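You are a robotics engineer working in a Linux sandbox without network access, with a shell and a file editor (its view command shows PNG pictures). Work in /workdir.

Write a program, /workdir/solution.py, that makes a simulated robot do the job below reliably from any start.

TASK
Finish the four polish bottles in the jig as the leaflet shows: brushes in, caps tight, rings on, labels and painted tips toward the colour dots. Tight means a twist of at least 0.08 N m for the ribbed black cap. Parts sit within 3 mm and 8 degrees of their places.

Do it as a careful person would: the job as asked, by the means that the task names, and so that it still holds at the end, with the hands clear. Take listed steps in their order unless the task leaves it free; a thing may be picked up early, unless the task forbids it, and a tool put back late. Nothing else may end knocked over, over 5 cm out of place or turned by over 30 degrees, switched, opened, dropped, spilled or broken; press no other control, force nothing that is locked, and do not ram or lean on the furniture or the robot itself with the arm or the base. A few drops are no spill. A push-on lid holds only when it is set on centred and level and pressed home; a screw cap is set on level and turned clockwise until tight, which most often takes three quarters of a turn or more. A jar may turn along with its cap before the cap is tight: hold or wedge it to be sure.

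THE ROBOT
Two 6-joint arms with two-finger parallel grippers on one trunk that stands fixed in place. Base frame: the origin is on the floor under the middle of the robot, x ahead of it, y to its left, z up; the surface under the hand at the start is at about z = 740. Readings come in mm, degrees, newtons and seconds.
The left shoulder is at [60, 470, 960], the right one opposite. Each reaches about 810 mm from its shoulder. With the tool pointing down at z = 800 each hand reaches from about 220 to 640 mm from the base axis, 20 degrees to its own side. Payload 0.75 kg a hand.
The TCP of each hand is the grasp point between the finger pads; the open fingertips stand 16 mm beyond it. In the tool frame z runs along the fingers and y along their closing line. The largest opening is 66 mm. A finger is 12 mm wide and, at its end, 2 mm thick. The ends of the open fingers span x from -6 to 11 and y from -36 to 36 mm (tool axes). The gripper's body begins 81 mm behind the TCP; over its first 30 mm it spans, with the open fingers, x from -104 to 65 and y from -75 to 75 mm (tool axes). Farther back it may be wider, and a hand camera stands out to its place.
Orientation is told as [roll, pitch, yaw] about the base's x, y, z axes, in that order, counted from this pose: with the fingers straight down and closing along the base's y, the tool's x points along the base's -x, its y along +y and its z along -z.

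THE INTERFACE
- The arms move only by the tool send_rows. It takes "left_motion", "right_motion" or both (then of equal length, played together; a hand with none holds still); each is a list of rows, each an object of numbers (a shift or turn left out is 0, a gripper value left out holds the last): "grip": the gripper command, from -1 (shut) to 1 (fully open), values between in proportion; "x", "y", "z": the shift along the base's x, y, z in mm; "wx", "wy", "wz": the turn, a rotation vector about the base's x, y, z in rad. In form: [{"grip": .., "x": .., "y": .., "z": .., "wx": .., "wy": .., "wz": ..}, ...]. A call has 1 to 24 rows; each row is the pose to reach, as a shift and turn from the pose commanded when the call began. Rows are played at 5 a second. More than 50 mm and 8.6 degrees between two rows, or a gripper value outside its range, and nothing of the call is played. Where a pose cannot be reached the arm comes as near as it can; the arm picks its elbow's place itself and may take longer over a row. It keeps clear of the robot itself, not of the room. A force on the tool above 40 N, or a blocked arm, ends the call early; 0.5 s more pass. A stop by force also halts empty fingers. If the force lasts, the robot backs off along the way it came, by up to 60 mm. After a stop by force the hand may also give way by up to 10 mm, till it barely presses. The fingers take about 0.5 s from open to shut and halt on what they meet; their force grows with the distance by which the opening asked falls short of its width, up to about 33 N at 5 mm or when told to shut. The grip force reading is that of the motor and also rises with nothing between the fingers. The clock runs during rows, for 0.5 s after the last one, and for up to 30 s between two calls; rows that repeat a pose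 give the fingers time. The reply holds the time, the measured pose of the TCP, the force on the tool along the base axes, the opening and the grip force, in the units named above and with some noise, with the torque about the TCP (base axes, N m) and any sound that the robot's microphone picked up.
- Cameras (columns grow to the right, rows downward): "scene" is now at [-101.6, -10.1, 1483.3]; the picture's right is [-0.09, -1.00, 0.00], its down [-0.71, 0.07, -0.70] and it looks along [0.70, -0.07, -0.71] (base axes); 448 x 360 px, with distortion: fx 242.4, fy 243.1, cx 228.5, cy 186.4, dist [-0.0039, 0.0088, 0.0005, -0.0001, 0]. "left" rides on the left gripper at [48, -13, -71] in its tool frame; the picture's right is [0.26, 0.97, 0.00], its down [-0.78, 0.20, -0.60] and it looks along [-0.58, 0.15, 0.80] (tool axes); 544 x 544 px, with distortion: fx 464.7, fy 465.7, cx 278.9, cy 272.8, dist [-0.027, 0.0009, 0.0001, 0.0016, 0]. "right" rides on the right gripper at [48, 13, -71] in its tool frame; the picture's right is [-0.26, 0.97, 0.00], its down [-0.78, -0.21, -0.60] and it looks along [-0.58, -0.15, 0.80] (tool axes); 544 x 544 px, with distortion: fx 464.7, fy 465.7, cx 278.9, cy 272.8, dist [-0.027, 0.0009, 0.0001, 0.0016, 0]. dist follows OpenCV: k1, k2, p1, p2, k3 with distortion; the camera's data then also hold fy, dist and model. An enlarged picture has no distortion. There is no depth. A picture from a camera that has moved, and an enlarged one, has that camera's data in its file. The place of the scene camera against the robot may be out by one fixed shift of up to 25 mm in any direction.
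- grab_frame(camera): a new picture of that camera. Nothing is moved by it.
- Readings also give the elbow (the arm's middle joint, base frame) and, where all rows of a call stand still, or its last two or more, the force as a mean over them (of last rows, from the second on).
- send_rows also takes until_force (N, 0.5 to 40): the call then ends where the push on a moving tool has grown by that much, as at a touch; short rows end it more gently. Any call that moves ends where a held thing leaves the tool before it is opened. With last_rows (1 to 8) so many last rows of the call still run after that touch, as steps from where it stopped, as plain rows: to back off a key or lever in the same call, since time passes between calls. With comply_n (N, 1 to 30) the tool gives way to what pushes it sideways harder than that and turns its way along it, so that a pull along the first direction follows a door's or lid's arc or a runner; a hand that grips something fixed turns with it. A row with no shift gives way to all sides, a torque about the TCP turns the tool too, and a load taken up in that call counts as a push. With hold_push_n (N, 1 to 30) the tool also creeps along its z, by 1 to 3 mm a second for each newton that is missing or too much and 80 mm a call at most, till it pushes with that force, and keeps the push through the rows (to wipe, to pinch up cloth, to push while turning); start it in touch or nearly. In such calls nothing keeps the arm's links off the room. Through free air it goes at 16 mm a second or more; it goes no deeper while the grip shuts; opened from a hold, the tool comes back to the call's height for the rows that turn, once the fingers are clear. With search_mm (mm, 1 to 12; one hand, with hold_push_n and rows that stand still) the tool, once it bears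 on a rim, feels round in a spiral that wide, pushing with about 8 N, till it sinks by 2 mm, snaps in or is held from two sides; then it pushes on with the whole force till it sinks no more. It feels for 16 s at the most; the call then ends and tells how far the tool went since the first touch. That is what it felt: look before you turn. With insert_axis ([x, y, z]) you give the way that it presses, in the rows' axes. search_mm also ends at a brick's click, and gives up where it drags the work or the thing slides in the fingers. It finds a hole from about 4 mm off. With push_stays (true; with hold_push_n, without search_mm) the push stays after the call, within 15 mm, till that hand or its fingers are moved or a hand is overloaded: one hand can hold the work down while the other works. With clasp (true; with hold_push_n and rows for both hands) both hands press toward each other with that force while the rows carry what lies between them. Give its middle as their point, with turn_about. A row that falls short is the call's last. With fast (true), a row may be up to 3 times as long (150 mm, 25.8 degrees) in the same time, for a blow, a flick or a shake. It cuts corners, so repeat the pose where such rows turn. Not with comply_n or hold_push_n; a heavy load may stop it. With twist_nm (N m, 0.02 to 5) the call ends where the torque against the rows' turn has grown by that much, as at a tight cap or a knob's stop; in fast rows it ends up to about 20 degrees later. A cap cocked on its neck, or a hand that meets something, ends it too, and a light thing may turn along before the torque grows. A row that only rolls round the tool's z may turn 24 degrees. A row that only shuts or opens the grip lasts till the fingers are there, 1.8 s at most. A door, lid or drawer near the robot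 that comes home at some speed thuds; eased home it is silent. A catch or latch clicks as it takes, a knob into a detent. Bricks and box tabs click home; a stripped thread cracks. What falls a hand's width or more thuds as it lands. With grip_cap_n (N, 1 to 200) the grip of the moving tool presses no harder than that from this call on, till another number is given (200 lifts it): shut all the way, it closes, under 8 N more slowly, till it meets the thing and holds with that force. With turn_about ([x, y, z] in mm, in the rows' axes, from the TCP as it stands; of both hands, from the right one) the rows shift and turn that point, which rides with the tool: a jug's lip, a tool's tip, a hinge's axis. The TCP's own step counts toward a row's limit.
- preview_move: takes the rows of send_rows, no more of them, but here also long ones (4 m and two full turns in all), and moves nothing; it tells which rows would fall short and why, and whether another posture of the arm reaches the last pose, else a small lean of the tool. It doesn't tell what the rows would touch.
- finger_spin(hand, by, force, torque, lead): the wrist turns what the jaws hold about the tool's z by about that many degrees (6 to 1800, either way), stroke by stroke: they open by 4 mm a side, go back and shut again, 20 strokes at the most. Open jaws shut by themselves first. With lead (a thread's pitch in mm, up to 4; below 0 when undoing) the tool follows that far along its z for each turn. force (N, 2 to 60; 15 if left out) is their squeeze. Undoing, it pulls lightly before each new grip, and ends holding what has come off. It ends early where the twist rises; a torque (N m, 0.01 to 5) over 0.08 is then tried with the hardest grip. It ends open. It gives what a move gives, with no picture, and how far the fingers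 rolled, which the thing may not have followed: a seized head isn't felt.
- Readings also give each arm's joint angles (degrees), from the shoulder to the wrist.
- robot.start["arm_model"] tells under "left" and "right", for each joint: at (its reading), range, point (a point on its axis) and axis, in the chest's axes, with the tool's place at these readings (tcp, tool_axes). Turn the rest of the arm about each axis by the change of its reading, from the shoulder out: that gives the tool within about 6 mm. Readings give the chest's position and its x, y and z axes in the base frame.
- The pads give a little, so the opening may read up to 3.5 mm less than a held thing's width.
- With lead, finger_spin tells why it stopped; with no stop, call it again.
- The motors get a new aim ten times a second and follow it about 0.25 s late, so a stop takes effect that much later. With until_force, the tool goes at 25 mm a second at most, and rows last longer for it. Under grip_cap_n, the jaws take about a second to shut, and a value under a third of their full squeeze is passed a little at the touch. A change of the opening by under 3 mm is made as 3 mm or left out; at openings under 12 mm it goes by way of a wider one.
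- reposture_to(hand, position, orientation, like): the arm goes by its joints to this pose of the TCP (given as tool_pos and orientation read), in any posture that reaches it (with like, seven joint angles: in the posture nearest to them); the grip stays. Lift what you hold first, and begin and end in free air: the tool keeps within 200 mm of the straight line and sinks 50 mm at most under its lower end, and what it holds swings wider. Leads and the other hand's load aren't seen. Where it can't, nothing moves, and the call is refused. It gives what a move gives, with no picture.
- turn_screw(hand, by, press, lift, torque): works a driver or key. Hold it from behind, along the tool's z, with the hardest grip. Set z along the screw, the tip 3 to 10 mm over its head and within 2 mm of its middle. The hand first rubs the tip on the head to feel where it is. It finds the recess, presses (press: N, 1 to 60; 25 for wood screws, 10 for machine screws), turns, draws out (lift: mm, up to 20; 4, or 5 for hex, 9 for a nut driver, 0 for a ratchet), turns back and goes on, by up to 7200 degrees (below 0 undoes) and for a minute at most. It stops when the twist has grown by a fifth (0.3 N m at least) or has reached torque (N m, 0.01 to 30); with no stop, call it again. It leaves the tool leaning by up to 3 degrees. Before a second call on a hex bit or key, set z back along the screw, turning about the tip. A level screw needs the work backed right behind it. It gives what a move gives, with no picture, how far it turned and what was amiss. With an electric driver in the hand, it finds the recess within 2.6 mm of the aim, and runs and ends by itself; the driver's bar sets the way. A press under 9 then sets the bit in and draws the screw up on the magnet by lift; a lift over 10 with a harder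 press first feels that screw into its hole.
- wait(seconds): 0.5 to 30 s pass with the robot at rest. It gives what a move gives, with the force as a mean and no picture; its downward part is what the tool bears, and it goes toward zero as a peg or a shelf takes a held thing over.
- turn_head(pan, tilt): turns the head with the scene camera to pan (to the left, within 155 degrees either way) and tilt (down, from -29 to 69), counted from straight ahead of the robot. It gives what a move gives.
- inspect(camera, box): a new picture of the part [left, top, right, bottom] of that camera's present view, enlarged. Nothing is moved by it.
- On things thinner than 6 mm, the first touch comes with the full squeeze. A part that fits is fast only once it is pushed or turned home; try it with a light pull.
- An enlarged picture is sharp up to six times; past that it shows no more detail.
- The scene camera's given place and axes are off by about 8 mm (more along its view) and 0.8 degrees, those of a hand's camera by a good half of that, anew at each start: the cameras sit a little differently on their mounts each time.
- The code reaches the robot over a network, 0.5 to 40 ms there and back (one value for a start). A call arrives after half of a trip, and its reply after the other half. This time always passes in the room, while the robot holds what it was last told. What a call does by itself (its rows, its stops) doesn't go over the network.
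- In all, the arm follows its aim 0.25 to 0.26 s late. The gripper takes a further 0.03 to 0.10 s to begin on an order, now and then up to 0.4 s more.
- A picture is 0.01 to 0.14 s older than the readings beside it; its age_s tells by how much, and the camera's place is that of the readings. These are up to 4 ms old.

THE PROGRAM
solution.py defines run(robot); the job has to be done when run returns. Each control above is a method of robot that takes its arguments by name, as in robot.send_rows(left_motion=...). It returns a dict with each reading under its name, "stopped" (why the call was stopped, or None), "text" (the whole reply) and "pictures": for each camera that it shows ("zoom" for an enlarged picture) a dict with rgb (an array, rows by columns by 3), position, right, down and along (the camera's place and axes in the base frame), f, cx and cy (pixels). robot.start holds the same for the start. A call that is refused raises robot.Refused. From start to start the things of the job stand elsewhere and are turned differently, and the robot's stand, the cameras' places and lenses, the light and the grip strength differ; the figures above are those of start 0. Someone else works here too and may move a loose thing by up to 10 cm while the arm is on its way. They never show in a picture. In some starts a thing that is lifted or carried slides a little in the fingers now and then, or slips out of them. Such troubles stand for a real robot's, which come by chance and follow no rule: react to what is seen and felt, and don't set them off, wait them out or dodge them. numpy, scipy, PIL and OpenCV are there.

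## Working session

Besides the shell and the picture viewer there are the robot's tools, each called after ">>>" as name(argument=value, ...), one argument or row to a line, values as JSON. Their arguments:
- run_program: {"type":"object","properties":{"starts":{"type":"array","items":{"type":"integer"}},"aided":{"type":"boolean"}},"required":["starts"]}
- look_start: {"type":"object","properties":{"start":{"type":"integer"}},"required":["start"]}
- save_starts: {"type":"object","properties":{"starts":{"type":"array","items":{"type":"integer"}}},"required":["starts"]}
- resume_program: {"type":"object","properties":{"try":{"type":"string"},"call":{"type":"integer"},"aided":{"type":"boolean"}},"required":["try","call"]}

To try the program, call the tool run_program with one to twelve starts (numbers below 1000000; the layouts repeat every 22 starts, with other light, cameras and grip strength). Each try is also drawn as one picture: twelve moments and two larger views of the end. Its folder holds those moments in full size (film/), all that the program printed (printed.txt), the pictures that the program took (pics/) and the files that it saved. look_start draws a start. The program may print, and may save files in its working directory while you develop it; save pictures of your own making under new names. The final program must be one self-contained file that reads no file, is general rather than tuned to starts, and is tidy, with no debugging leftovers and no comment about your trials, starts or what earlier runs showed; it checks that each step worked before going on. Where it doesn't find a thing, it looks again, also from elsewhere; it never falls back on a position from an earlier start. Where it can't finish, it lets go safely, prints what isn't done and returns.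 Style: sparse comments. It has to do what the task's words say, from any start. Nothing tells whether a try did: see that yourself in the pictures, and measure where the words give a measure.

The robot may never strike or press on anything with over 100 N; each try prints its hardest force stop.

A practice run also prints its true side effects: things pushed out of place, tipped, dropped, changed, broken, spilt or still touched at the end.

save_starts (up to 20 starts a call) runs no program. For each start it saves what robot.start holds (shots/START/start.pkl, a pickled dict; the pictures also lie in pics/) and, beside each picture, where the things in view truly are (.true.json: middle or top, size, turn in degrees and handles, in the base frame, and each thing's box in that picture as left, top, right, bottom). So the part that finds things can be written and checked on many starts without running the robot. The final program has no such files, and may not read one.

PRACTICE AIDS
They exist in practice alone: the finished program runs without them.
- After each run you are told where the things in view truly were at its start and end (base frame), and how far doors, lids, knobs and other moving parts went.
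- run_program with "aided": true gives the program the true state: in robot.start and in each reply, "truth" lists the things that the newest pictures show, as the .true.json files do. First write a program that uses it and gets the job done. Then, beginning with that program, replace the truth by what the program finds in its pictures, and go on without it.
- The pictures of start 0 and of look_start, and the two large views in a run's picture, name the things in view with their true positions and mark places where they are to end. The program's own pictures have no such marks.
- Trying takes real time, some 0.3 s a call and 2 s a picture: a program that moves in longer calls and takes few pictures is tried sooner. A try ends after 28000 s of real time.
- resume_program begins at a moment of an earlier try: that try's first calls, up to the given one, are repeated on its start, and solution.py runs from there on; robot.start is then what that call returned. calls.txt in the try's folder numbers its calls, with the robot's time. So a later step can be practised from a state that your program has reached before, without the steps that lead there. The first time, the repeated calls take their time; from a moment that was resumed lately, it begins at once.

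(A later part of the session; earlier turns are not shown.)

```bash
cd /workdir && cat src/25_find.py src/30_arm.py
```

```text
def spot_jig(view, guess=None, cov=None, filled=()):
    """The pose of the jig that puts its dots, or the bottles in filled pockets, on blobs of their colours; or None."""
    spots = []
    for slot, colour in enumerate(COLOURS):
        uv, area = view.blobs(colour, 15)
        anchor, least, most = (POCKETS[slot] + Z * 12, 250, 2000) if slot in filled else (DOTS[slot], 60, 300)
        places = view.on_level(uv, JIG_TOP + anchor[2])
        slant = np.abs(view.rays(uv)[:, 2]) / (view.rays(uv) @ view.T[:3, 2])
        size = area / view.scale(places) ** 2 / slant
        near = True if guess is None else norm(places - apply(guess, anchor)) < 60
        keep = (size > least) & (size < most) & near
        spots.append([None] + [(slot, pixel, place @ (1, 1j, 0), anchor @ (1, 1j, 0))
                               for pixel, place in zip(uv[keep], places[keep])][:6])
    best = (1, None)
    for choice in itertools.product(*spots):
        if choice.count(None) < 2:
            have, uv, places, anchors = map(np.array, zip(*filter(None, choice)))
            spin, origin = np.linalg.lstsq(np.c_[anchors, np.ones(len(have))], places, rcond=None)[0]
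            miss = np.abs(places - origin - spin * anchors).max()
            worth = len(have) - miss / (8 if filled else 4) - 6 * abs(abs(spin) - 1)
            if worth > best[0]:
                best = (worth, flat(origin.real, origin.imag, JIG_TOP, np.angle(spin, deg=True)), have, uv)
    if best[1] is None:
        return None
    _, T, have, uv = best
    if guess is None:
        return T
    T, prior = guess, np.linalg.inv(cov)
    for _ in range(5):
        points = apply(T, DOTS[have])
        J = np.vstack([pixel_motion(view, points, np.tile(n, (len(have), 1)), T[:3, 3]) for n in np.eye(2)])
        miss = (uv - view.project(points)).T.ravel()
        T = moved(T, np.linalg.solve(J.T @ J + prior, J.T @ miss - prior @ gap(T, guess, T[:3, 3])))
    return T


def spot_board(view, shape, others, last=None):
    """Fits a board to the largest patch of wood; its brushes, or else its last pose, tell which way round it lies."""
    wood = cv2.morphologyEx(np.uint8(view.tone("wood") > 0.5), cv2.MORPH_OPEN, np.ones((5, 5)))
    patches = cv2.findContours(wood, cv2.RETR_EXTERNAL, cv2.CHAIN_APPROX_SIMPLE)[0]
    if not patches:
        return None
    border = view.on_level(max(patches, key=cv2.contourArea)[:, 0], TABLE + 8)
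    (x, y), (a, b), yaw = cv2.minAreaRect(np.float32(border[:, :2]))
    cov = spread(20, 20, 8, 1, 1, 5)
    fits = [Fit([view], shape, flat(x, y, TABLE + 8, yaw + 90 * (b > a) + flip), cov, others, 25) for flip in (0, 180)]
    if last:
        best = max(fits, key=lambda fit: fit.T[:3, 0] @ last.T[:3, 0])
    else:
        best = max(fits, key=lambda fit: fit.score + 0.1 * (shape is BRUSH_BOARD) * len(racked_brushes(view, fit.T)))
    return best if best.score > 0.45 else None


def racked_brushes(view, T):
    """The holes of the rack over which a white head shows."""
    holes = apply(T, RACK_HOLES)
    heads = holes[:, None] + lathe((2.5, 16), (2.5, 22))
    white = [sample(view.tone("white"), view.project(heads + d)).mean(1) for d in grid((-3, 0, 3), (-3, 0, 3), [0])]
    return holes[np.max(white, 0) > 0.5]


def detect_racked(views, at, span, board):
    """The best fit of a brush that hangs in the rack near a point."""
    def fit_at(start, views):
        rack = Body(board.shape, shifted(board.T, start - at))
        return Fit(views, BRUSH, pose(start), spread(5, 5, 1.5, 0.7, 0.7, 1), [rack], 3.5)

    steps = np.linspace(-span, span, span // 3 + 1)
    best = max((fit_at(at + d, views[:1]) for d in grid(steps, steps, [0])), key=lambda fit: fit.score)
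    return fit_at(best.T[:3, 3], views)


def floor_at(point, supports):
    for body in supports:
        solid = body.shape.solids[0]
        if solid.distance(np.r_[apply(inv(body.T), point)[:2], solid.centre[2]]) < 0:
            return body.at[2]
    return TABLE


def detect_fallen(views, at, span, others, supports, last):
    """The best fit of a brush that lies near a point with its bristles on a dark speck, or None."""
    view, fits = views[0], []
    for speck in view.blobs("black", 6)[0]:
        for floor in {TABLE} | {body.at[2] for body in supports}:
            tip = view.on_level(speck, floor + 2.4)
            if norm((tip - at)[:2]) < span + 22 and floor_at(tip, supports) == floor:
                fits += [Fit([view], BRUSH, pose(tip - R @ BRISTLES, R), spread(2, 2, 1, 4, 4, 4), others, 2.5)
                         for R in BRUSH.attitudes]
    starts = [fit.T for fit in sorted(fits, key=lambda fit: -fit.score)[:2]]
    starts += [shifted(T, d) for T in last for d in grid((-4, 0, 4), (-4, 0, 4), [0])]
    fits = [Fit(views, BRUSH, T, spread(4, 4, 2, 6, 6, 6), others, 2.5) for T in starts]
    for fit in fits:
        bristles = apply(fit.T, BRISTLES + np.outer(range(-3, 4), Z))
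        dark = max(sample(seen.tone("black"), seen.project(bristles)[None]).mean() for seen in views)
        fit.score = (fit.score + 0.08) * ramp(dark, 0.1, 0.5) * ramp(fit.count, 45, 75)
    return max(fits, key=lambda fit: fit.score, default=None)


def levelled(shape, T, within=10):
    """The pose made exactly upright or lying if it nearly is, else None."""
    R = T[:3, :3]
    axes = {"bottle": (X, -X, Y, -Y, Z), "ring": (Z, -Z), "cap": (Z, -Z, unit(R[2] * (1, 1, 0)))}.get(shape.name, ())
    for axis in axes:
        tilt = angle(R @ axis, Z)
        if tilt < within and norm(axis) > 0:
            return pose(T[:3, 3], turn(unit(np.cross(R @ axis, Z)) * tilt) @ R)
    return None


def grounded(shape, T, eye, floor):
    """The pose slid along the line of sight till the thing touches that level."""
    ray = T[:3, 3] - eye
    return shifted(T, ray / ray[2] * (floor - apply(T, shape.points)[:, 2].min()))


def at_rest(views, shape, T, others, supports, reach):
    """Fits of a thing that lies level or leans on something, marked down as far as they are unlikely."""
    def nearest(fit):
        filled = apply(fit.T, shape.surface)
        return min([solid.distance(apply(inv(body.T), filled)).min()
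                    for body in supports for solid in body.shape.solids], default=9.0)

    level, eye = levelled(shape, T), views[0].eye
    fits = []
    if level is not None:
        for floor in {TABLE} | {body.at[2] for body in supports}:
            guess = grounded(shape, level, eye, floor)
            if any(floor_at(guess[:3, 3] + d, supports) == floor for d in circle(4, 0, 4)):
                fits.append(Fit(views, shape, guess, spread(6, 6, 1, 0.4, 0.4, 10), others, reach + 1))
    if level is None or angle(level[:3, 2], T[:3, 2]) > 3:
        fit = Fit(views, shape, grounded(shape, T, eye, TABLE), spread(8, 8, 3, 10, 10, 12), others, reach)
        fit = Fit(views, shape, grounded(shape, fit.T, eye, TABLE), spread(6, 6, 1.5, 8, 8, 8), others, 1.5, fit.T)
        fit.score -= 0.03 + 0.07 * ramp(nearest(fit), 2, 5)
        fits.append(fit)
    for fit in fits:
        fit.score -= 0.2 * ramp(-nearest(fit), 2.5, 6) + 0.05 * (shape.name == "ring" and fit.T[2, 2] < 0.5)
    return fits


def proposals(view, shape, at, span, others, count):
    """Poses near a point in which the shape covers the most of its tone."""
    half = int(shape.radius * 1.15 + 2)
    size = 2 * (half + int(span)) + 1
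    patch = View(np.zeros((size, size, 3), np.uint8), norm(at - view.eye), (size // 2, size // 2),
                 pose(view.eye, frame_with_z(at - view.eye, view.T[:3, 0])))
    pixels = grid(range(size), range(size))[:, ::-1]
    rays = patch.rays(pixels)
    uv = view.project(view.eye + 100 * rays).reshape(size, size, 2)
    blur = max(0.4 * view.scale(at), 0.3)
    own, white = (sample(cv2.GaussianBlur(view.tone(name), (0, 0), blur), uv) for name in (shape.tone, "white"))
    if shape.name == "cap":
        own = cv2.morphologyEx(own, cv2.MORPH_CLOSE, np.ones((4, 4)))
    if shape.name == "bottle":
        own = np.maximum(own, white * cv2.morphologyEx(own, cv2.MORPH_CLOSE, np.ones((17, 17))) * 0.6)
    tones = np.full(len(rays), shape.tone, object)
    known = view.shows(uv) & ~hidden(view.eye, view.eye + (patch.f - 8) * rays, view.screens + others,
                                     tones, grow=0.5).reshape(size, size)
    evidence = [np.float32((own - 0.3) * known), np.float32(0.7 * (white - 0.5) * known)]
    found = []
    for R in shape.attitudes:
        T, canvas = pose(at, R), np.zeros((size, size), np.uint8)
        for solid in sorted(shape.solids, key=lambda solid: -norm(apply(T, solid.centre) - view.eye)):
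            stamp(canvas, patch.project(apply(T, solid.points)), 1 + (solid.tone != shape.tone))
        rims = [np.float32(patch.project(apply(T, mark.points))) for mark in shape.marks if mark.window]
        if rims:
            area, hole = cv2.intersectConvexConvex(*map(cv2.convexHull, rims))
            if area > 4:
                stamp(canvas, hole, 0)
        canvas = canvas[size // 2 - half:size // 2 + half + 1, size // 2 - half:size // 2 + half + 1]
        match = sum(cv2.matchTemplate(evidence[i - 1], np.float32(canvas == i), cv2.TM_CCORR)
                    for i in range(1, canvas.max() + 1))
        _, worth, _, corner = cv2.minMaxLoc(match)
        found.append((worth, pose(view.eye + patch.f * patch.rays(np.add(corner, half)), R)))
    chosen = {True: [], False: []}
    for worth, T in sorted(found, key=lambda option: -option[0]):
        steady = levelled(shape, T) is not None
        group = chosen[steady]
        if worth > 50 and len(group) < count and all(differ(shape, T, U) for U in group):
            group.append(T)
    return chosen[True] + chosen[False]


def differ(shape, A, B):
    if norm(A[:3, 3] - B[:3, 3]) > 6:
        return True
    R = A[:3, :3].T @ B[:3, :3]
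    spin = abs(wrap(heading(R[:, 0]), 90 if shape.name == "bottle" else 360))
    return R[2, 2] < 0.92 or (spin > 22 and shape.name in ("bottle", "ring"))


def turned_over(T):
    return T @ pose(R=turn(X * 180))


def detect(views, shape, at, span, others, supports, last=()):
    """The best fit of a thing that rests near a point or in one of its last poses, or None."""
    if shape is BRUSH:
        return detect_fallen(views, at, span, others, supports, last)
    fits = []
    for view in views[:2]:
        for T in proposals(view, shape, at, span, others, 5 if shape.name == "bottle" else 3):
            tries = at_rest([view], shape, T, others, supports, 3.5)
            fits += sorted(tries, key=lambda fit: -fit.score)[:2]
    starts = []
    for fit in sorted(fits, key=lambda fit: -fit.score):
        if fit.score > 0.2 and len(starts) < 6 and all(differ(shape, fit.T, T) for T in starts):
            starts.append(fit.T)
    if shape.name == "cap":
        starts = starts[:3] + [T @ pose(Z * along) for T in starts[:1] for along in (-5, 5)]
        starts += [turned_over(T) for T in starts]
    fits = [fit for T in starts + list(last) for fit in at_rest(views, shape, T, others, supports, 3.0)]
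    seats = [body.T @ pose(seat) for body in supports if body.shape is JIG for seat in BOTTLE_SEATS]
    fits += [Fit(views, shape, T, spread(4, 4, 2, 1, 1, 3), others, 5) for T in seats
             if shape.name == "bottle" and norm((T[:3, 3] - at)[:2]) < span + 10]
    return max(fits, key=lambda fit: fit.score, default=None)


def patch_values(view, image, T, points, facing, others):
    """The picture's values at those points of a face that show, and how squarely it is seen."""
    points = apply(T, points)
    uv = view.project(points)
    shown = view.shows(uv) & ~hidden(view.eye, points, view.screens + others, grow=1.0)
    weight = ramp(unit(view.eye - points.mean(0)) @ T[:3, :3] @ facing, 0.2, 0.45) * ramp(shown.mean(), 0.2, 0.5)
    return (np.median(sample(image, uv[None, shown])), weight) if weight else (0.0, 0.0)


def quarter(T, count):
    return T @ pose(R=turn(Z * 90 * count))


def label_signs(view, T, colour, others):
    """For each side of a bottle: above 0 where the label shows, below 0 where there is none."""
    def values(image, heights):
        points = grid(range(-8, 9, 2), [-14], heights)
        return np.array([patch_values(view, image, quarter(T, k), points, -Y, others) for k in range(4)]).T

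    middle, low = range(-4, 6), range(-19, -9)
    (own, weight), (white, _) = values(view.tone(colour), middle), values(view.tone("white"), middle)
    grey, foot = (values(view.smooth.min(2), heights)[0] for heights in (middle, low))
    paler = (values(view.tone(colour), low)[0] > 0.5) * ramp(grey / (foot + 5), 1.2, 1.45)
    return weight * np.where(own > 0.6, -1, (own < 0.3) * np.maximum(paler, 0.6 * (white > 0.7)))


def bore_signs(view, T, others):
    """For the lower and the upper end of a cap: above 0 where the bore shows, below 0 where it is shut."""
    view.tone("black")
    signs = np.zeros(2)
    for k, end in enumerate((-1, 1)):
        (inner, weight), (rim, seen) = (
            patch_values(view, view.smooth.sum(2), T, lathe(*[(r, 18 * end) for r in radii]), Z * end, others)
            for radii in ((2, 3.5, 5), (7.6, 8.2)))
        signs[k] = min(weight, seen) * (2 * ramp(inner / max(rim, 1), 0.93, 0.8) - 1)
    return signs


# ------------------------------------------------------- cameras and arms

def picture_pose(picture):
    axes = np.array([picture[name] for name in ("right", "down", "along")], float).T
    return pose(picture["position"], Rotation.from_matrix(axes).as_matrix())


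class Camera:
    """Subclasses tell where it is, given the errors found so far."""

    def __init__(self, robot, name, sigmas):
        self.robot, self.name, self.sigmas = robot, name, np.array(sigmas, float)
        self.errors, self.cov = np.zeros(len(sigmas)), np.diag(self.sigmas ** 2)
        self.lens = robot.start["pictures"][name]
        self.size = np.array(self.lens["rgb"].shape[1::-1])
        self.balance, self.q = white_balance(self.lens["rgb"]), None

    def screens(self):
        return []

    def pixel(self, point):
        p = apply(inv(self.place(self.q)), point)
        return self.lens["f"] * p[..., :2] / np.maximum(p[..., 2:], 1) + (self.lens["cx"], self.lens["cy"])

    def look(self, at=None, span=None):
        """The whole view, or the part of it that shows a ball of that radius."""
        corner, size = np.zeros(2), self.size
        if at is not None:
            depth = max(apply(inv(self.place(self.q)), at)[2], 1)
            size = self.size * np.clip(2 * span * self.lens["f"] / depth / self.size.min(), 1 / 6, 1)
            corner = np.clip(self.pixel(at) - size / 2, 0, self.size - size)
        box = [int(v) for v in np.round(np.r_[corner, corner + size])]
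        picture = self.robot.inspect(camera=self.name, box=box)["pictures"]["zoom"]
        view = View(picture["rgb"] * self.balance, picture["f"], (picture["cx"], picture["cy"]),
                    self.place(self.q), self.screens(), self.slop)
        view.camera, view.q = self, self.q
        return view

    def doubt(self, q, about):
        """Covariance of the pose that a thing at that place seems to have."""
        J = self.jacobian(q, about)
        return J @ self.cov @ J.T + self.jitter(q, about)

    def jitter(self, q, about):
        J = np.hstack([slides(np.eye(3)), screws(np.eye(3), self.place(q)[:3, 3], about)])
        return J @ spread(0.4, 0.4, 0.4, *[self.wobble] * 3) @ J.T


class Head(Camera):
    wobble, slop = 0.02, 4.0

    def __init__(self, robot):
        super().__init__(robot, "scene", [15, 15, 15, 0.8, 0.8, 0.8])
        self.given = picture_pose(self.lens)

    def place(self, q):
        return moved(self.given, self.errors)

    def jacobian(self, q, about):
        return np.hstack([slides(np.eye(3)), screws(np.eye(3), self.place(q)[:3, 3], about)])


PAD = np.array([3.4, 0.0, 12.0])
FRICTION = np.array([0.27, 0.68, 0.42, 0.12, 0.15, 0.27])
RUN_UP = np.array([0.4, 1.2, 0.6, 1.0, 1.2, 0.8])
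GIVE = np.array([0.0, 0.16, 0.15, 0.75, 0.35, 0.0])


def sag(q):
    """How far the command has to lead each joint to bear the arm's weight."""
    T, places, axes = chain(q)
    links = ((1, 0.8, places[2] / 2), (2, 0.7, (places[2] + places[3]) / 2),
             (5, 0.9, places[3] + 90 * T[:3, 2] - 5 * T[:3, 0]))
    lean = np.cross(Z, axes)
    return GIVE * 9.81e-3 * sum(mass * np.sum((centre - places) * lean, 1) * (np.arange(6) <= last)
                                for last, mass, centre in links)


class Arm(Camera):
    """Its errors: six joint offsets, a shift of the shoulder, a step of the camera on its mount."""
    wobble, slop = 0.15, 1.5

    def __init__(self, robot, name):
        super().__init__(robot, name, [1.5, 1.5, 1.5, 3, 3, 3, 6, 6, 4, 4, 4, 4, 0.5, 0.5, 0.5])
        self.side = 1 if name == "left" else -1
        self.shoulder = np.array([60.0, 470.0 * self.side, 960.0])
        self.read(robot.start)
        self.slack, self.grip, self.sighted = np.zeros(6), 1.0, False
        self.load = self.held = None
        self.order, self.spindle = self.lead(self.q), 0 * Z
        axes = self.nominal(self.q)[:3, :3].T @ picture_pose(self.lens)[:3, :3]
        self.given = pose((48.05, -12.72 * self.side, -70.95), axes)

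    def read(self, reply):
        R = Rotation.from_euler("xyz", reply[self.name + "_orientation"], degrees=True).as_matrix() @ DOWN
        q = joints_for(pose(np.array(reply[self.name + "_tool_pos"]) - self.shoulder, R))
        told = np.array(reply[self.name + "_joint angles"])[[0, 1, 3, 4, 5, 6]]
        told = told * ((-1, 1, 1, -1, 1, -1) if self.side > 0 else 1)
        self.q = q if np.all(np.abs(q - told) < 1.5) else told
        self.opening = reply[self.name + "_opening"]
        self.force, self.twist = reply[self.name + "_contact_force"], reply[self.name + "_moment"][2]
        self.stopped = reply.get("stopped")

    def nominal(self, q):
        return shifted(chain(q)[0], self.shoulder)

    def lead(self, q):
        return self.nominal(q + sag(q) + FRICTION * self.slack)

    def tool(self, q=None):
        return shifted(self.nominal((self.q if q is None else q) + self.errors[:6]), self.errors[6:9])

    def joints(self, T):
        return joints_for(shifted(T, -self.shoulder - self.errors[6:9])) - self.errors[:6]

    def mount(self):
        return moved(self.given, self.errors[9:])

    def place(self, q):
        return self.tool(q) @ self.mount()

    def jacobian(self, q, about):
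        T, places, axes = chain(q + self.errors[:6])
        return np.hstack([screws(axes, places + self.shoulder + self.errors[6:9], about), slides(np.eye(3)),
                          slides(T[:3, :3].T), screws(T[:3, :3].T, self.place(q)[:3, 3], about)])

    def screens(self):
        return [Body(fingers(self.opening), self.tool())]

    def dropped(self):
        return self.load is not None and self.opening < 3

    def play(self, orders, grips=None, **options):
        """Sends commanded poses, split up as far as the limits on rows ask."""
        rows, last = [], self.order
        for i, order in enumerate(orders):
            step = gap(order, last)
            count = int(max(norm(step[:3]) / 48, norm(step[3:]) / 8.3)) + 1
            rows += [(moved(last, step * k / count), self.grip if grips is None else grips[i])
                     for k in range(1, count + 1)]
            last = order
        for first in range(0, len(rows), 24):
            batch = rows[first:first + 24]
            steps = [gap(order, self.order) * np.r_[1, 1, 1, [np.pi / 180] * 3] for order, _ in batch]
            motion = [dict(zip(("x", "y", "z", "wx", "wy", "wz", "grip"), map(float, (*step, grip))))
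                      for step, (_, grip) in zip(steps, batch)]
            try:
                self.read(self.robot.send_rows(**{self.name + "_motion": motion}, **options))
            except self.robot.Refused as refusal:
                raise Trouble(f"a move was refused: {refusal}")
            self.order, self.grip = batch[-1]
            if self.stopped:
                self.slack = np.zeros(6)
                self.order, self.spindle = self.lead(self.q), 0.1 * Z
                return False
        return True

    def anchor(self):
        """Reckons the commanded pose anew after a free move. The spindle averages what such moves tell of its z axis."""
        order = self.lead(self.q)
        self.order, self.spindle = order, 0.95 * order[:3, :3].T @ self.order[:3, :3] @ self.spindle + Z

    def follow(self, path, free=True, hold=1, **options):
        """Runs through joint angles, leading each joint by its friction and its sag."""
        orders, last = [], self.q
        for q in path:
            slack = np.where(np.abs(q - last) > 0.02, np.sign(q - last), self.slack)
            reverses, self.slack = any(slack[:3] != self.slack[:3]), slack
            orders += [self.lead(last)] * (reverses and not orders) + [self.lead(q)]
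            last = q
        done = self.play(orders + orders[-1:] * hold, **options)
        if self.dropped():
            raise Trouble(f"the {self.load.kind} has slipped out")
        if free and done:
            self.anchor()
        return done

    def line(self, T, pace=8.0, **options):
        """Moves the tool straight to a pose, by that many millimetres a row."""
        start = self.tool()
        step = gap(T, start)
        shares = np.linspace(0, 1, int(max(norm(step[:3]) / pace, norm(step[3:]) / 5)) + 2)[1:]
        path = self.joints(np.array([moved(start, step * share) for share in shares]))
        path = path[np.isfinite(path).all(1)]
        if len(path) < 0.6 * len(shares):
            raise Trouble("out of reach")
        return self.follow(path, **options)

    def miss(self, T, point=PAD):
        return gap(T, self.tool(), apply(self.tool(), point))

    def push(self):
        """By how many millimetres the command lies lower than the last free move has needed."""
        return self.lead(self.q)[2, 3] - self.order[2, 3]

    def nudge(self, step, point=PAD, rows=1):
        about = apply(self.order, point)
        return self.play([moved(self.order, step * (k + 1) / rows, about) for k in range(rows)])

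    def roll(self, by, pace=8.0, sink=0.0, **options):
        """Turns the last joint alone; clockwise from above for a hand that points down."""
        step = np.r_[-Z * sink, self.order[:3, :3] @ unit(self.spindle) * by]
        count = int(abs(by) / pace + 0.99)
        return self.play([moved(self.order, step * (k + 1) / count) for k in range(count)], **options)

    def settle(self, T, point=PAD, onward=-Z, within=0.6, tries=5):
        """Runs up to a pose, each joint from the side on which it will go on, till friction leaves little miss."""
        trend = self.joints(shifted(T, onward * 15)) - self.joints(T)
        self.slack, mark = np.where(trend < -0.05, -1.0, 1.0), T
        for count in range(tries):
            q = self.joints(mark)
            if not np.isfinite(q).all():
                raise Trouble("out of reach")
            path = [q - self.slack * (RUN_UP + 2 * FRICTION)] * 2 + [q - self.slack * RUN_UP * k for k in (0.6, 0.3, 0, 0)]
            if not self.play([self.lead(q) for q in path]):
                raise Trouble("the hand met something")
            miss = self.miss(T, point)
            if norm(np.cross(miss[:3], onward)) < within * (1 + 0.15 * count) and norm(miss[:3]) < 2.5:
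                break
            mark = moved(mark, miss * (0.6, 0.6, 0.6, 0.3, 0.3, 0.3), apply(mark, point))
        self.anchor()

    def sweep(self, *corners, pace=40.0):
        """Joint angles along a path through the corners, easing in and out."""
        corners = np.array([self.q, *corners])
        lengths = np.max(np.abs(np.diff(corners, axis=0)) * (10, 10, 7, 5, 5, 5), 1) + 1e-6
        run = np.r_[0, np.cumsum(lengths)]
        count = int(run[-1] / pace + 2)
        pace_of = np.minimum(1, np.minimum(np.arange(count) + 1, count - np.arange(count) - 0.6) / 2.5)
        at = np.cumsum(pace_of) / pace_of.sum() * run[-1]
        return np.stack([np.interp(at, run, corners[:, j]) for j in range(6)], 1)

    def set_opening(self, opening, hold=3, **options):
        self.play([self.order] * (1 + hold), [np.clip(opening / 33 - 1, -1, 1)] * (1 + hold), **options)


class Calibration:
    """Finds the errors of arms and cameras from pictures of the fingers and of flat things."""

    def __init__(self, cameras):
        self.cameras, self.sightings, self.places, self.marks = cameras, [], [], {}

    def mark(self, body):
        """From now on the body counts as a landmark that lies at a new place."""
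        self.marks[body] = len(self.places)
        self.places.append(body.T)

    def add(self, view, fit, body=None):
        """Takes in a fit of a landmark or, with none given, of the fingers."""
        rough = 0.8 if fit.shape.name == "board" else 0.15
        cov = np.linalg.inv(fit.info + np.eye(6) * 1e-4) + spread(rough, rough, rough, 0.1, 0.1, 0.1)
        seen = inv(view.T) @ fit.T
        self.sightings.append((view.camera, view.q, seen, cov, self.marks.get(body)))
        self.solve()
        view.renew()
        fit.T = view.T @ seen
        if body:
            body.T = self.places[self.marks[body]]

    def solve(self):
        ends = np.cumsum([0] + [len(camera.errors) for camera in self.cameras])
        spans = {camera: slice(a, b) for camera, a, b in zip(self.cameras, ends, ends[1:])}
        sigmas = np.concatenate([camera.sigmas for camera in self.cameras] + [[1e3] * 3] * len(self.places))
        level = np.eye(6)[:, [0, 1, 5]]
        for _ in range(3):
            H = np.diag(sigmas ** -2.0)
            g = H @ np.concatenate([camera.errors for camera in self.cameras] + [np.zeros(3)] * len(self.places))
            for camera, q, seen, cov, index in self.sightings:
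                seen = camera.place(q) @ seen
                about = seen[:3, 3]
                J = np.zeros((6, len(sigmas)))
                J[:, spans[camera]] = camera.jacobian(q, about)
                if index is None:
                    J[:, spans[camera]][:, :9] = 0
                    miss = -gap(camera.tool(q), seen)
                else:
                    J[:, ends[-1] + 3 * index:][:, :3] = -level
                    miss, cov = -gap(self.places[index], seen), cov + camera.jitter(q, about)
                W = np.linalg.inv(cov)
                W /= np.sqrt(1 + miss @ W @ miss / 12)
                H += J.T @ W @ J
                g += J.T @ W @ miss
            step = -np.linalg.solve(H, g)
            for camera, span in spans.items():
                camera.errors, camera.cov = camera.errors + step[span], np.linalg.inv(H[span, span])
            self.places = [moved(T, level @ d) for T, d in zip(self.places, step[ends[-1]:].reshape(-1, 3))]
```

```bash
cd /workdir && cat src/40_space.py src/45_grasps.py
```

```text
# ---------------------------------------------------------------- free space

def fixture(*spans):
    return Body(Shape("fixture", [Solid(block(*spans))]), np.eye(4))


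STAND = fixture((-200, 188), (-700, 700), (700, 838))
CLUTTER = fixture((200, 800), (-500, 520), (700, 802))


def distances(points, bodies, far=30.0, floor=TABLE):
    """How far each point is from the table and the bodies, counted up to a limit."""
    cloud = points.reshape(-1, 3)
    d = np.minimum(cloud[:, 2] - floor, far)
    x, y, z = np.ascontiguousarray(cloud.T)
    for body in bodies:
        for solid in body.shape.solids:
            corners = apply(body.T, solid.points)
            low, high = corners.min(0) - far, corners.max(0) + far
            near = np.flatnonzero((z < high[2]) & (x > low[0]) & (x < high[0]) & (y > low[1]) & (y < high[1]))
            if len(near):
                d[near] = np.minimum(d[near], solid.distance(apply(inv(body.T), cloud[near])))
    return d.reshape(points.shape[:-1])


def carried(poses, points):
    return points @ np.swapaxes(poses[..., :3, :3], -1, -2) + poses[..., None, :3, 3]


def room(poses, points, bodies, far=30.0):
    """For each tool pose, the least distance of the points that ride on it."""
    return np.concatenate([distances(carried(poses[i:i + 200], points), bodies, far).min(-1)
                           for i in range(0, len(poses), 200)] + [[]])


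def poses_from(places, axes):
    T = np.zeros(np.broadcast_shapes(places.shape[:-1], axes.shape[:-2]) + (4, 4))
    T[..., :3, :3], T[..., :3, 3], T[..., 3, 3] = axes, places, 1
    return T


def raised(arm, q, height):
    """Joint angles with the tool that much higher, drawn in as far as the reach asks."""
    T = arm.tool(q)
    inward = -unit((T[:3, 3] - HAND * T[:3, 2] - arm.shoulder) * (1, 1, 0))
    for pull in (0, 4, 10, 20, 40):
        up = arm.joints(shifted(T, Z * height + inward * pull))
        if within_limits(up):
            return up
    return q - np.degrees(height / 550) * np.eye(6)[1]


def route(arm, goal, points, groups, margin=22.0):
    """Corners of a low path to the joint angles that keeps clear of each group of bodies."""
    def rooms(poses):
        return np.array([room(poses, points, bodies) for bodies in groups])

    start, end = rooms(np.array([arm.tool(), arm.tool(goal)])).T[..., None] - 2
    heights = sorted(itertools.product((0, 25, 55, 90, 140), repeat=2), key=lambda h: max(h) + sum(h))
    best = (-np.inf, None)
    for first, second in heights:
        corners = np.array([arm.q, raised(arm, arm.q, first), raised(arm, goal, second), goal])
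        legs = [np.linspace(a, b, int(np.abs(b - a).max() / 2) + 2) for a, b in zip(corners, corners[1:])]
        poses = np.array([arm.tool(q) for q in np.vstack(legs)])
        run = np.r_[0, np.cumsum(norm(np.diff(carried(poses, circle(36, 16, 4)), axis=0)).max(1))]
        wanted = np.minimum(np.minimum(start + 0.25 * run, end + 0.25 * (run[-1] - run)), margin)
        upright = np.r_[np.ones(len(legs[0])), np.zeros(len(legs[1])), np.ones(len(legs[2]))] > 0
        wanted[:, upright] = np.minimum(np.minimum(start, end), 6)
        spare = np.min(rooms(poses) - wanted)
        if spare >= 0:
            return corners[1:]
        best = max(best, (spare, corners[1:]), key=lambda option: option[0])
    if best[0] < -12:
        raise Trouble("no clear path")
    return best[1]


POSTURES = np.array([aim(azimuth, tilt, roll) for tilt in (0, 12, 24, 36, 48, 58)
                     for azimuth in range(0, 360, 20 if tilt else 360) for roll in range(-180, 180, 20)])


def viewpoints(arm, at, distance):
    """Joint angles, tool poses and camera places from which a point shows between the fingers."""
    mount = arm.mount()
    sight = mount[:3, :3] @ unit(np.array([0, -0.12, 1]))
    eyes = at - distance * POSTURES @ sight
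    poses = poses_from(eyes - POSTURES @ mount[:3, 3], POSTURES)
    q = arm.joints(poses)
    keep = within_limits(q) & (np.abs(q[:, 3]) < 70) & (eyes[:, 2] > at[2] + 0.35 * distance)
    return q[keep], poses[keep], eyes[keep]


# ------------------------------------------------------------------ grasps

TILTS = np.arange(-135, 136, 9)
HOVER = 50.0


def pinches(shape, closings, width, holds):
    """Tool poses in the thing's frame for each closing line and each (contact, depth, cost)."""
    axes = np.array([turn(y * tilt) @ np.stack([np.cross(y, z), y, z], 1)
                     for y in closings for z in [X if abs(y[2]) > 0.5 else -Z]
                     for tilt in (around(9) if abs(y[2]) > 0.5 else TILTS)])
    found = []
    for contact, depth, cost in holds:
        tools = poses_from(np.array(contact) - axes @ (PAD[0], 0, depth), axes)
        points = carried(tools, finger_points(width + 1.5))
        clear = np.min([solid.distance(points).min(1) for solid in shape.solids], 0) > 0
        found.append((tools[clear], np.full(clear.sum(), width), np.full(clear.sum(), float(cost))))
    return found


@functools.cache
def grasps(kind):
    """Tool poses in the part's frame, the widths that they hold and how much they are to be avoided."""
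    def level(*azimuths):
        return [turn(Z * azimuth) @ X for azimuth in azimuths]

    if kind == "bottle":
        shape = bottle(None)
        found = (pinches(shape, level(*around(90)), 28.0, [(Z * 3, 9.5, 0), (Z * -3, 8, 0.2), (Z * 5, 12, 0.6)])
                 + pinches(shape, level(*around(15)), 12.4, [(Z * 18.5, 12, 2.0)])
                 + pinches(shape, (Z, -Z), 48.0, [(Z * 0, 9, 1.0)]))
    elif kind == "cap":
        found = (pinches(CAP, level(*around(15)), 19.8, [(Z * 5, 7, 0), (Z * 2, 11, 0.3)])
                 + pinches(CAP, (Z, -Z), 36.0, [(Z * 0, 10, 1.0)]))
    elif kind == "ring":
        found = [grasp for azimuth in range(-48, 49, 12) for grasp in pinches(
            ring(None), level(azimuth, azimuth + 180), 28.0,
            [(Z * 0, 12.7, abs(azimuth) / 70), (Z * 1.5, 13, 0.5 + abs(azimuth) / 70), (Z * 2.5, 14, 1.2 + abs(azimuth) / 70)])]
        found += pinches(ring(None), (Y, -Y), 50.6, [((0, -11.3, 4), 10.5, 5.0)])
    else:
        found = pinches(BRUSH, level(*around(15)), 9.0, [(Z * 20.5, 11.5, 0), (Z * 21.5, 13, 0.4), (Z * 21, 14.5, 1.5)])
        for tools, _, costs in found:
            costs += 3.5 * (tools[:, 2, 0] > 0.2)  # the head would hide the stem from the hand's camera
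    return tuple(np.concatenate(column) for column in zip(*found))


def hand_points(opening):
    return np.vstack([finger_points(opening), HAND_BODY])


def hull(points):
    return points[ConvexHull(points).vertices]


def hemmed(tools, costs, bodies):
    """The costs of tool poses, raised where the back of the hand comes near something."""
    ok = np.isfinite(costs)
    spare = room(tools[ok], HAND_BODY[::3], bodies, 20)
    costs[ok] += np.where(spare < 6, np.inf, 2 * ramp(spare, 20, 6))
    return costs


def strain(arm, tools, rise=25.0):
    """How awkward tool poses are; infinite if they, or those somewhat above, are out of reach."""
    q, above = arm.joints(tools), arm.joints(shifted(tools, Z * np.array(rise)[..., None]))
    spare = np.minimum(q - JOINT_LOW, JOINT_HIGH - q)
    tilt = angle(tools[..., :3, 2], -Z)
    cost = (ramp(spare, 15, 0).sum(-1) + 2 * ramp(above[..., 2], 38, 24) + (tilt / 50) ** 2
            + ramp(tools[..., 2, 0], 0, -0.7) + np.abs(q[..., 5]) / 400 + np.abs(q[..., 3]) / 90)
    ok = within_limits(q) & within_limits(above) & (tilt < 75)
    ok[ok] = (tools[ok][:, 2, :3] @ hull(hand_points(20)).T).min(1) + tools[ok][:, 2, 3] > TABLE + 1
    return np.where(ok, cost, np.inf)


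def blindness(arm, tools):
    """How badly the hand's camera looks down on what the fingers hold."""
    slant = angle(tools[..., :3, :3] @ (arm.mount()[:3, 3] - PAD), Z)
    return np.where(slant > 62, np.inf, 2 * ramp(slant, 42, 62))


def crowding(tool, width, bodies, back):
    """The best opening for coming to a pose from that far back, and how tight it is; infinite if it hits."""
    best = (np.inf, None)
    poses = np.array([tool] + [shifted(tool, Z * 5 + back * share) for share in (0, 0.3, 0.6, 1)])
    for extra in (16, 8):
        opening = min(width + extra, 66)
        d = distances(carried(poses, hand_points(opening)), bodies, 12)
        if d.min() > 0.5:
            fine = len(finger_points(opening))
            cost = 1.5 * ramp(d[1:, :fine].min(), 5.5, 0) + 2 * ramp(d[:, fine:].min(), 12, 0) + 0.8 * (extra < 10)
            best = min(best, (cost, opening), key=lambda option: option[0])
            if cost < 0.8:
                break
    return best


def resting(part, spot, R):
    T = pose((*spot, 0), R)
    return shifted(T, Z * (TABLE - apply(T, part.shape.points)[:, 2].min()))


def stages(part, spots):
    """Poses in which a part can be put down for a new grasp."""
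    kinds = [np.eye(3)] * (part.kind != "brush")
    if part.kind == "brush" or (part.kind != "ring" and part.T[2, 2] < 0.7):
        lowest = min(range(4), key=lambda k: quarter(part.T, k)[2, 0])
        kinds.append(turn(Y * 90) @ turn(Z * -90 * lowest))
    return np.array([resting(part, spot, turn(Z * yaw) @ R) for spot in spots for R in kinds for yaw in around(18)])


class Move:
    """One grasp and the pose to which it carries the part."""

    def __init__(self, arm, reach, grasp, width, opening, target, final, cost):
        self.arm, self.reach, self.grasp, self.width, self.opening = arm, reach, grasp, width, opening
        self.target, self.final, self.cost = target, final, cost


def plan_move(arm, part, goals, spots, bodies, rise, slant=0.0, direct=True):
    """The first move of the cheapest way to one of the goals, or None. The grasp may be askew by the slant."""
    tools, widths, flaws = grasps(part.kind)
    askew = [np.eye(4)] if not slant else [inv(part.T) @ moved(part.T, np.r_[0, 0, 0, axis * slant])
                                           for axis in (X, -X, Y, -Y, Z, -Z)]
    targets = np.concatenate([goals, stages(part, spots).reshape(-1, 4, 4)])
    final = np.arange(len(targets)) < len(goals)
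    poses = targets[:, None] @ tools
    placing = hemmed(poses, strain(arm, poses, np.where(final, HOVER, 25)[:, None]) * np.where(final, 1.5, 0.7)[:, None], bodies)
    placing[final] += blindness(arm, poses[final])
    onward = np.where(final, 0, np.inf)
    for _ in range(2):
        onward[~final] = (placing[~final] + flaws + (placing + onward[:, None]).min(0)).min(1) + 2.5
    if not direct:
        onward[final] = np.inf
    placing = placing + onward[:, None]
    picking = strain(arm, part.T @ np.array(askew)[:, None] @ tools, rise) + flaws
    total = picking + placing.min(0)
    best = None
    for variant, i in zip(*np.unravel_index(np.argsort(total, axis=None)[:500], total.shape)):
        if total[variant, i] >= (best.cost if best else np.inf):
            break
        reach = askew[variant] @ tools[i]
        tool = part.T @ reach
        tight, opening = crowding(tool, widths[i] + slant / 3, bodies, -tool[:3, 2] * 40)
        for k in np.argsort(placing[:, i])[:6 * (opening is not None)]:
            cost = picking[variant, i] + tight + placing[k, i]
            if cost < (best.cost if best else np.inf):
                cost += crowding(targets[k] @ tools[i], widths[i] - 6, bodies, Z * 40)[0]
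            if cost < (best.cost if best else np.inf):
                best = Move(arm, reach, tools[i], widths[i], opening, targets[k], final[k], cost)
    return best


# ------------------------------------------------------- drawing the jig near

SHOULDERS = np.array([(60, 470), (60, -470)])
JIG_RIM = np.vstack([grid(np.linspace(-150, 150, 9), (-33, 33)), grid((-150, 150), (0,))])


def plane(states, points):
    """Points of the jig for states of x, y and yaw in radians."""
    c, s = np.cos(states[..., None, 2]), np.sin(states[..., None, 2])
    x, y = points[..., 0], points[..., 1]
    return np.stack([c * x - s * y, s * x + c * y], -1) + states[..., None, :2]


def state_of(T):
    return np.r_[T[:2, 3], np.radians(heading(T[:3, 0]))]


def remoteness(states):
    """By how many millimetres the jig misses a place where the arms can work upright over all its pockets."""
    pockets = plane(states, POCKETS)
    reach = norm(pockets[..., None, :] - SHOULDERS)
    return (np.maximum(reach.min(-1).max(-1) - 555, 0) + np.maximum(reach.max((-1, -2)) - 645, 0)
            + np.maximum(305 - pockets[..., 0].min(-1), 0))


def dragged(states, pins, ends, spin_radius, steps=10):
    """The states through which the jig slides while a pin in it is drawn straight to a point."""
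    track = []
    for left in range(steps, 0, -1):
        arm = plane(states, pins[:, None])[:, 0] - states[:, :2]
        step = (ends - states[:, :2] - arm) / left
        shift = ((spin_radius ** 2 * step + arm * np.sum(arm * step, 1, keepdims=True))
                 / (spin_radius ** 2 + np.sum(arm ** 2, 1, keepdims=True)))
        states = states + np.c_[shift, (arm[:, 0] * shift[:, 1] - arm[:, 1] * shift[:, 0]) / spin_radius ** 2]
        track.append(states)
    return np.array(track)


def plan_pull(T, slots, bodies):
    """The first of the pulls that bring the jig near: the arm's number, the pocket and where it is drawn to."""
    taken = np.ones((300, 400), np.uint8)
    for body in bodies:
        for solid in body.shape.solids:
            stamp(taken, (apply(body.T, solid.points)[:, 1::-1] + (600, 0)) / 3, 0)
    free = cv2.distanceTransform(taken, cv2.DIST_L2, 3) * 3

    def clearance(states):
        cells = np.int32((plane(states, JIG_RIM) + (0, 600)) / 3 + 0.5)
        return free[np.clip(cells[..., 0], 0, 299), np.clip(cells[..., 1], 0, 399)].min(-1)

    steps = np.vstack([circle(length, 0, 24) for length in (30, 55, 85, 120, 160, 200)])[:, :2]
    states, spent, firsts, best = state_of(T)[None], np.zeros(1), None, (np.inf, None)
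    for _ in range(4):
        parent, slot, step = np.int32(grid(range(len(states)), slots, range(len(steps)))).T
        starts = plane(states[parent], POCKETS[slot, None])[:, 0]
        ends = starts + steps[step]
        reach = np.maximum(*(norm(points[:, None] - SHOULDERS) for points in (starts, ends)))
        keep = (reach.min(1) < 650) & (starts[:, 0] > 222) & (ends[:, 0] > 250) & (ends[:, 0] < 580)
        parent, slot, step, ends, reach = (column[keep] for column in (parent, slot, step, ends, reach))
        tracks = np.array([dragged(states[parent], POCKETS[slot], ends, radius) for radius in (80, 110)])
        squeeze = np.maximum(np.minimum(clearance(states)[parent], 18) - clearance(tracks), 0).mean(1).max(0)
        spent = (spent[parent] + 12 + 0.04 * norm(steps[step]) + 12 * squeeze + 0.3 * np.maximum(reach.min(1) - 600, 0)
                 + 40 * np.abs(tracks[0, -1, :, 2] - tracks[1, -1, :, 2]))
        firsts = np.c_[reach.argmin(1), slot, ends] if firsts is None else firsts[parent]
        states = tracks[:, -1].mean(0)
        total = spent + 1.5 * remoteness(states)
        _, distinct = np.unique(np.round(states[np.argsort(total)] / (35, 35, 0.3)), axis=0, return_index=True)
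        beam = np.argsort(total)[np.sort(distinct)[:30]]
        if not len(beam):
            break
        best = min(best, (total[beam[0]], firsts[beam[0]]), key=lambda option: option[0])
        states, spent, firsts = states[beam], spent[beam], firsts[beam]
    if best[1] is None:
        raise Trouble("the jig is out of reach")
    return int(best[1][0]), int(best[1][1]), best[1][2:]
```

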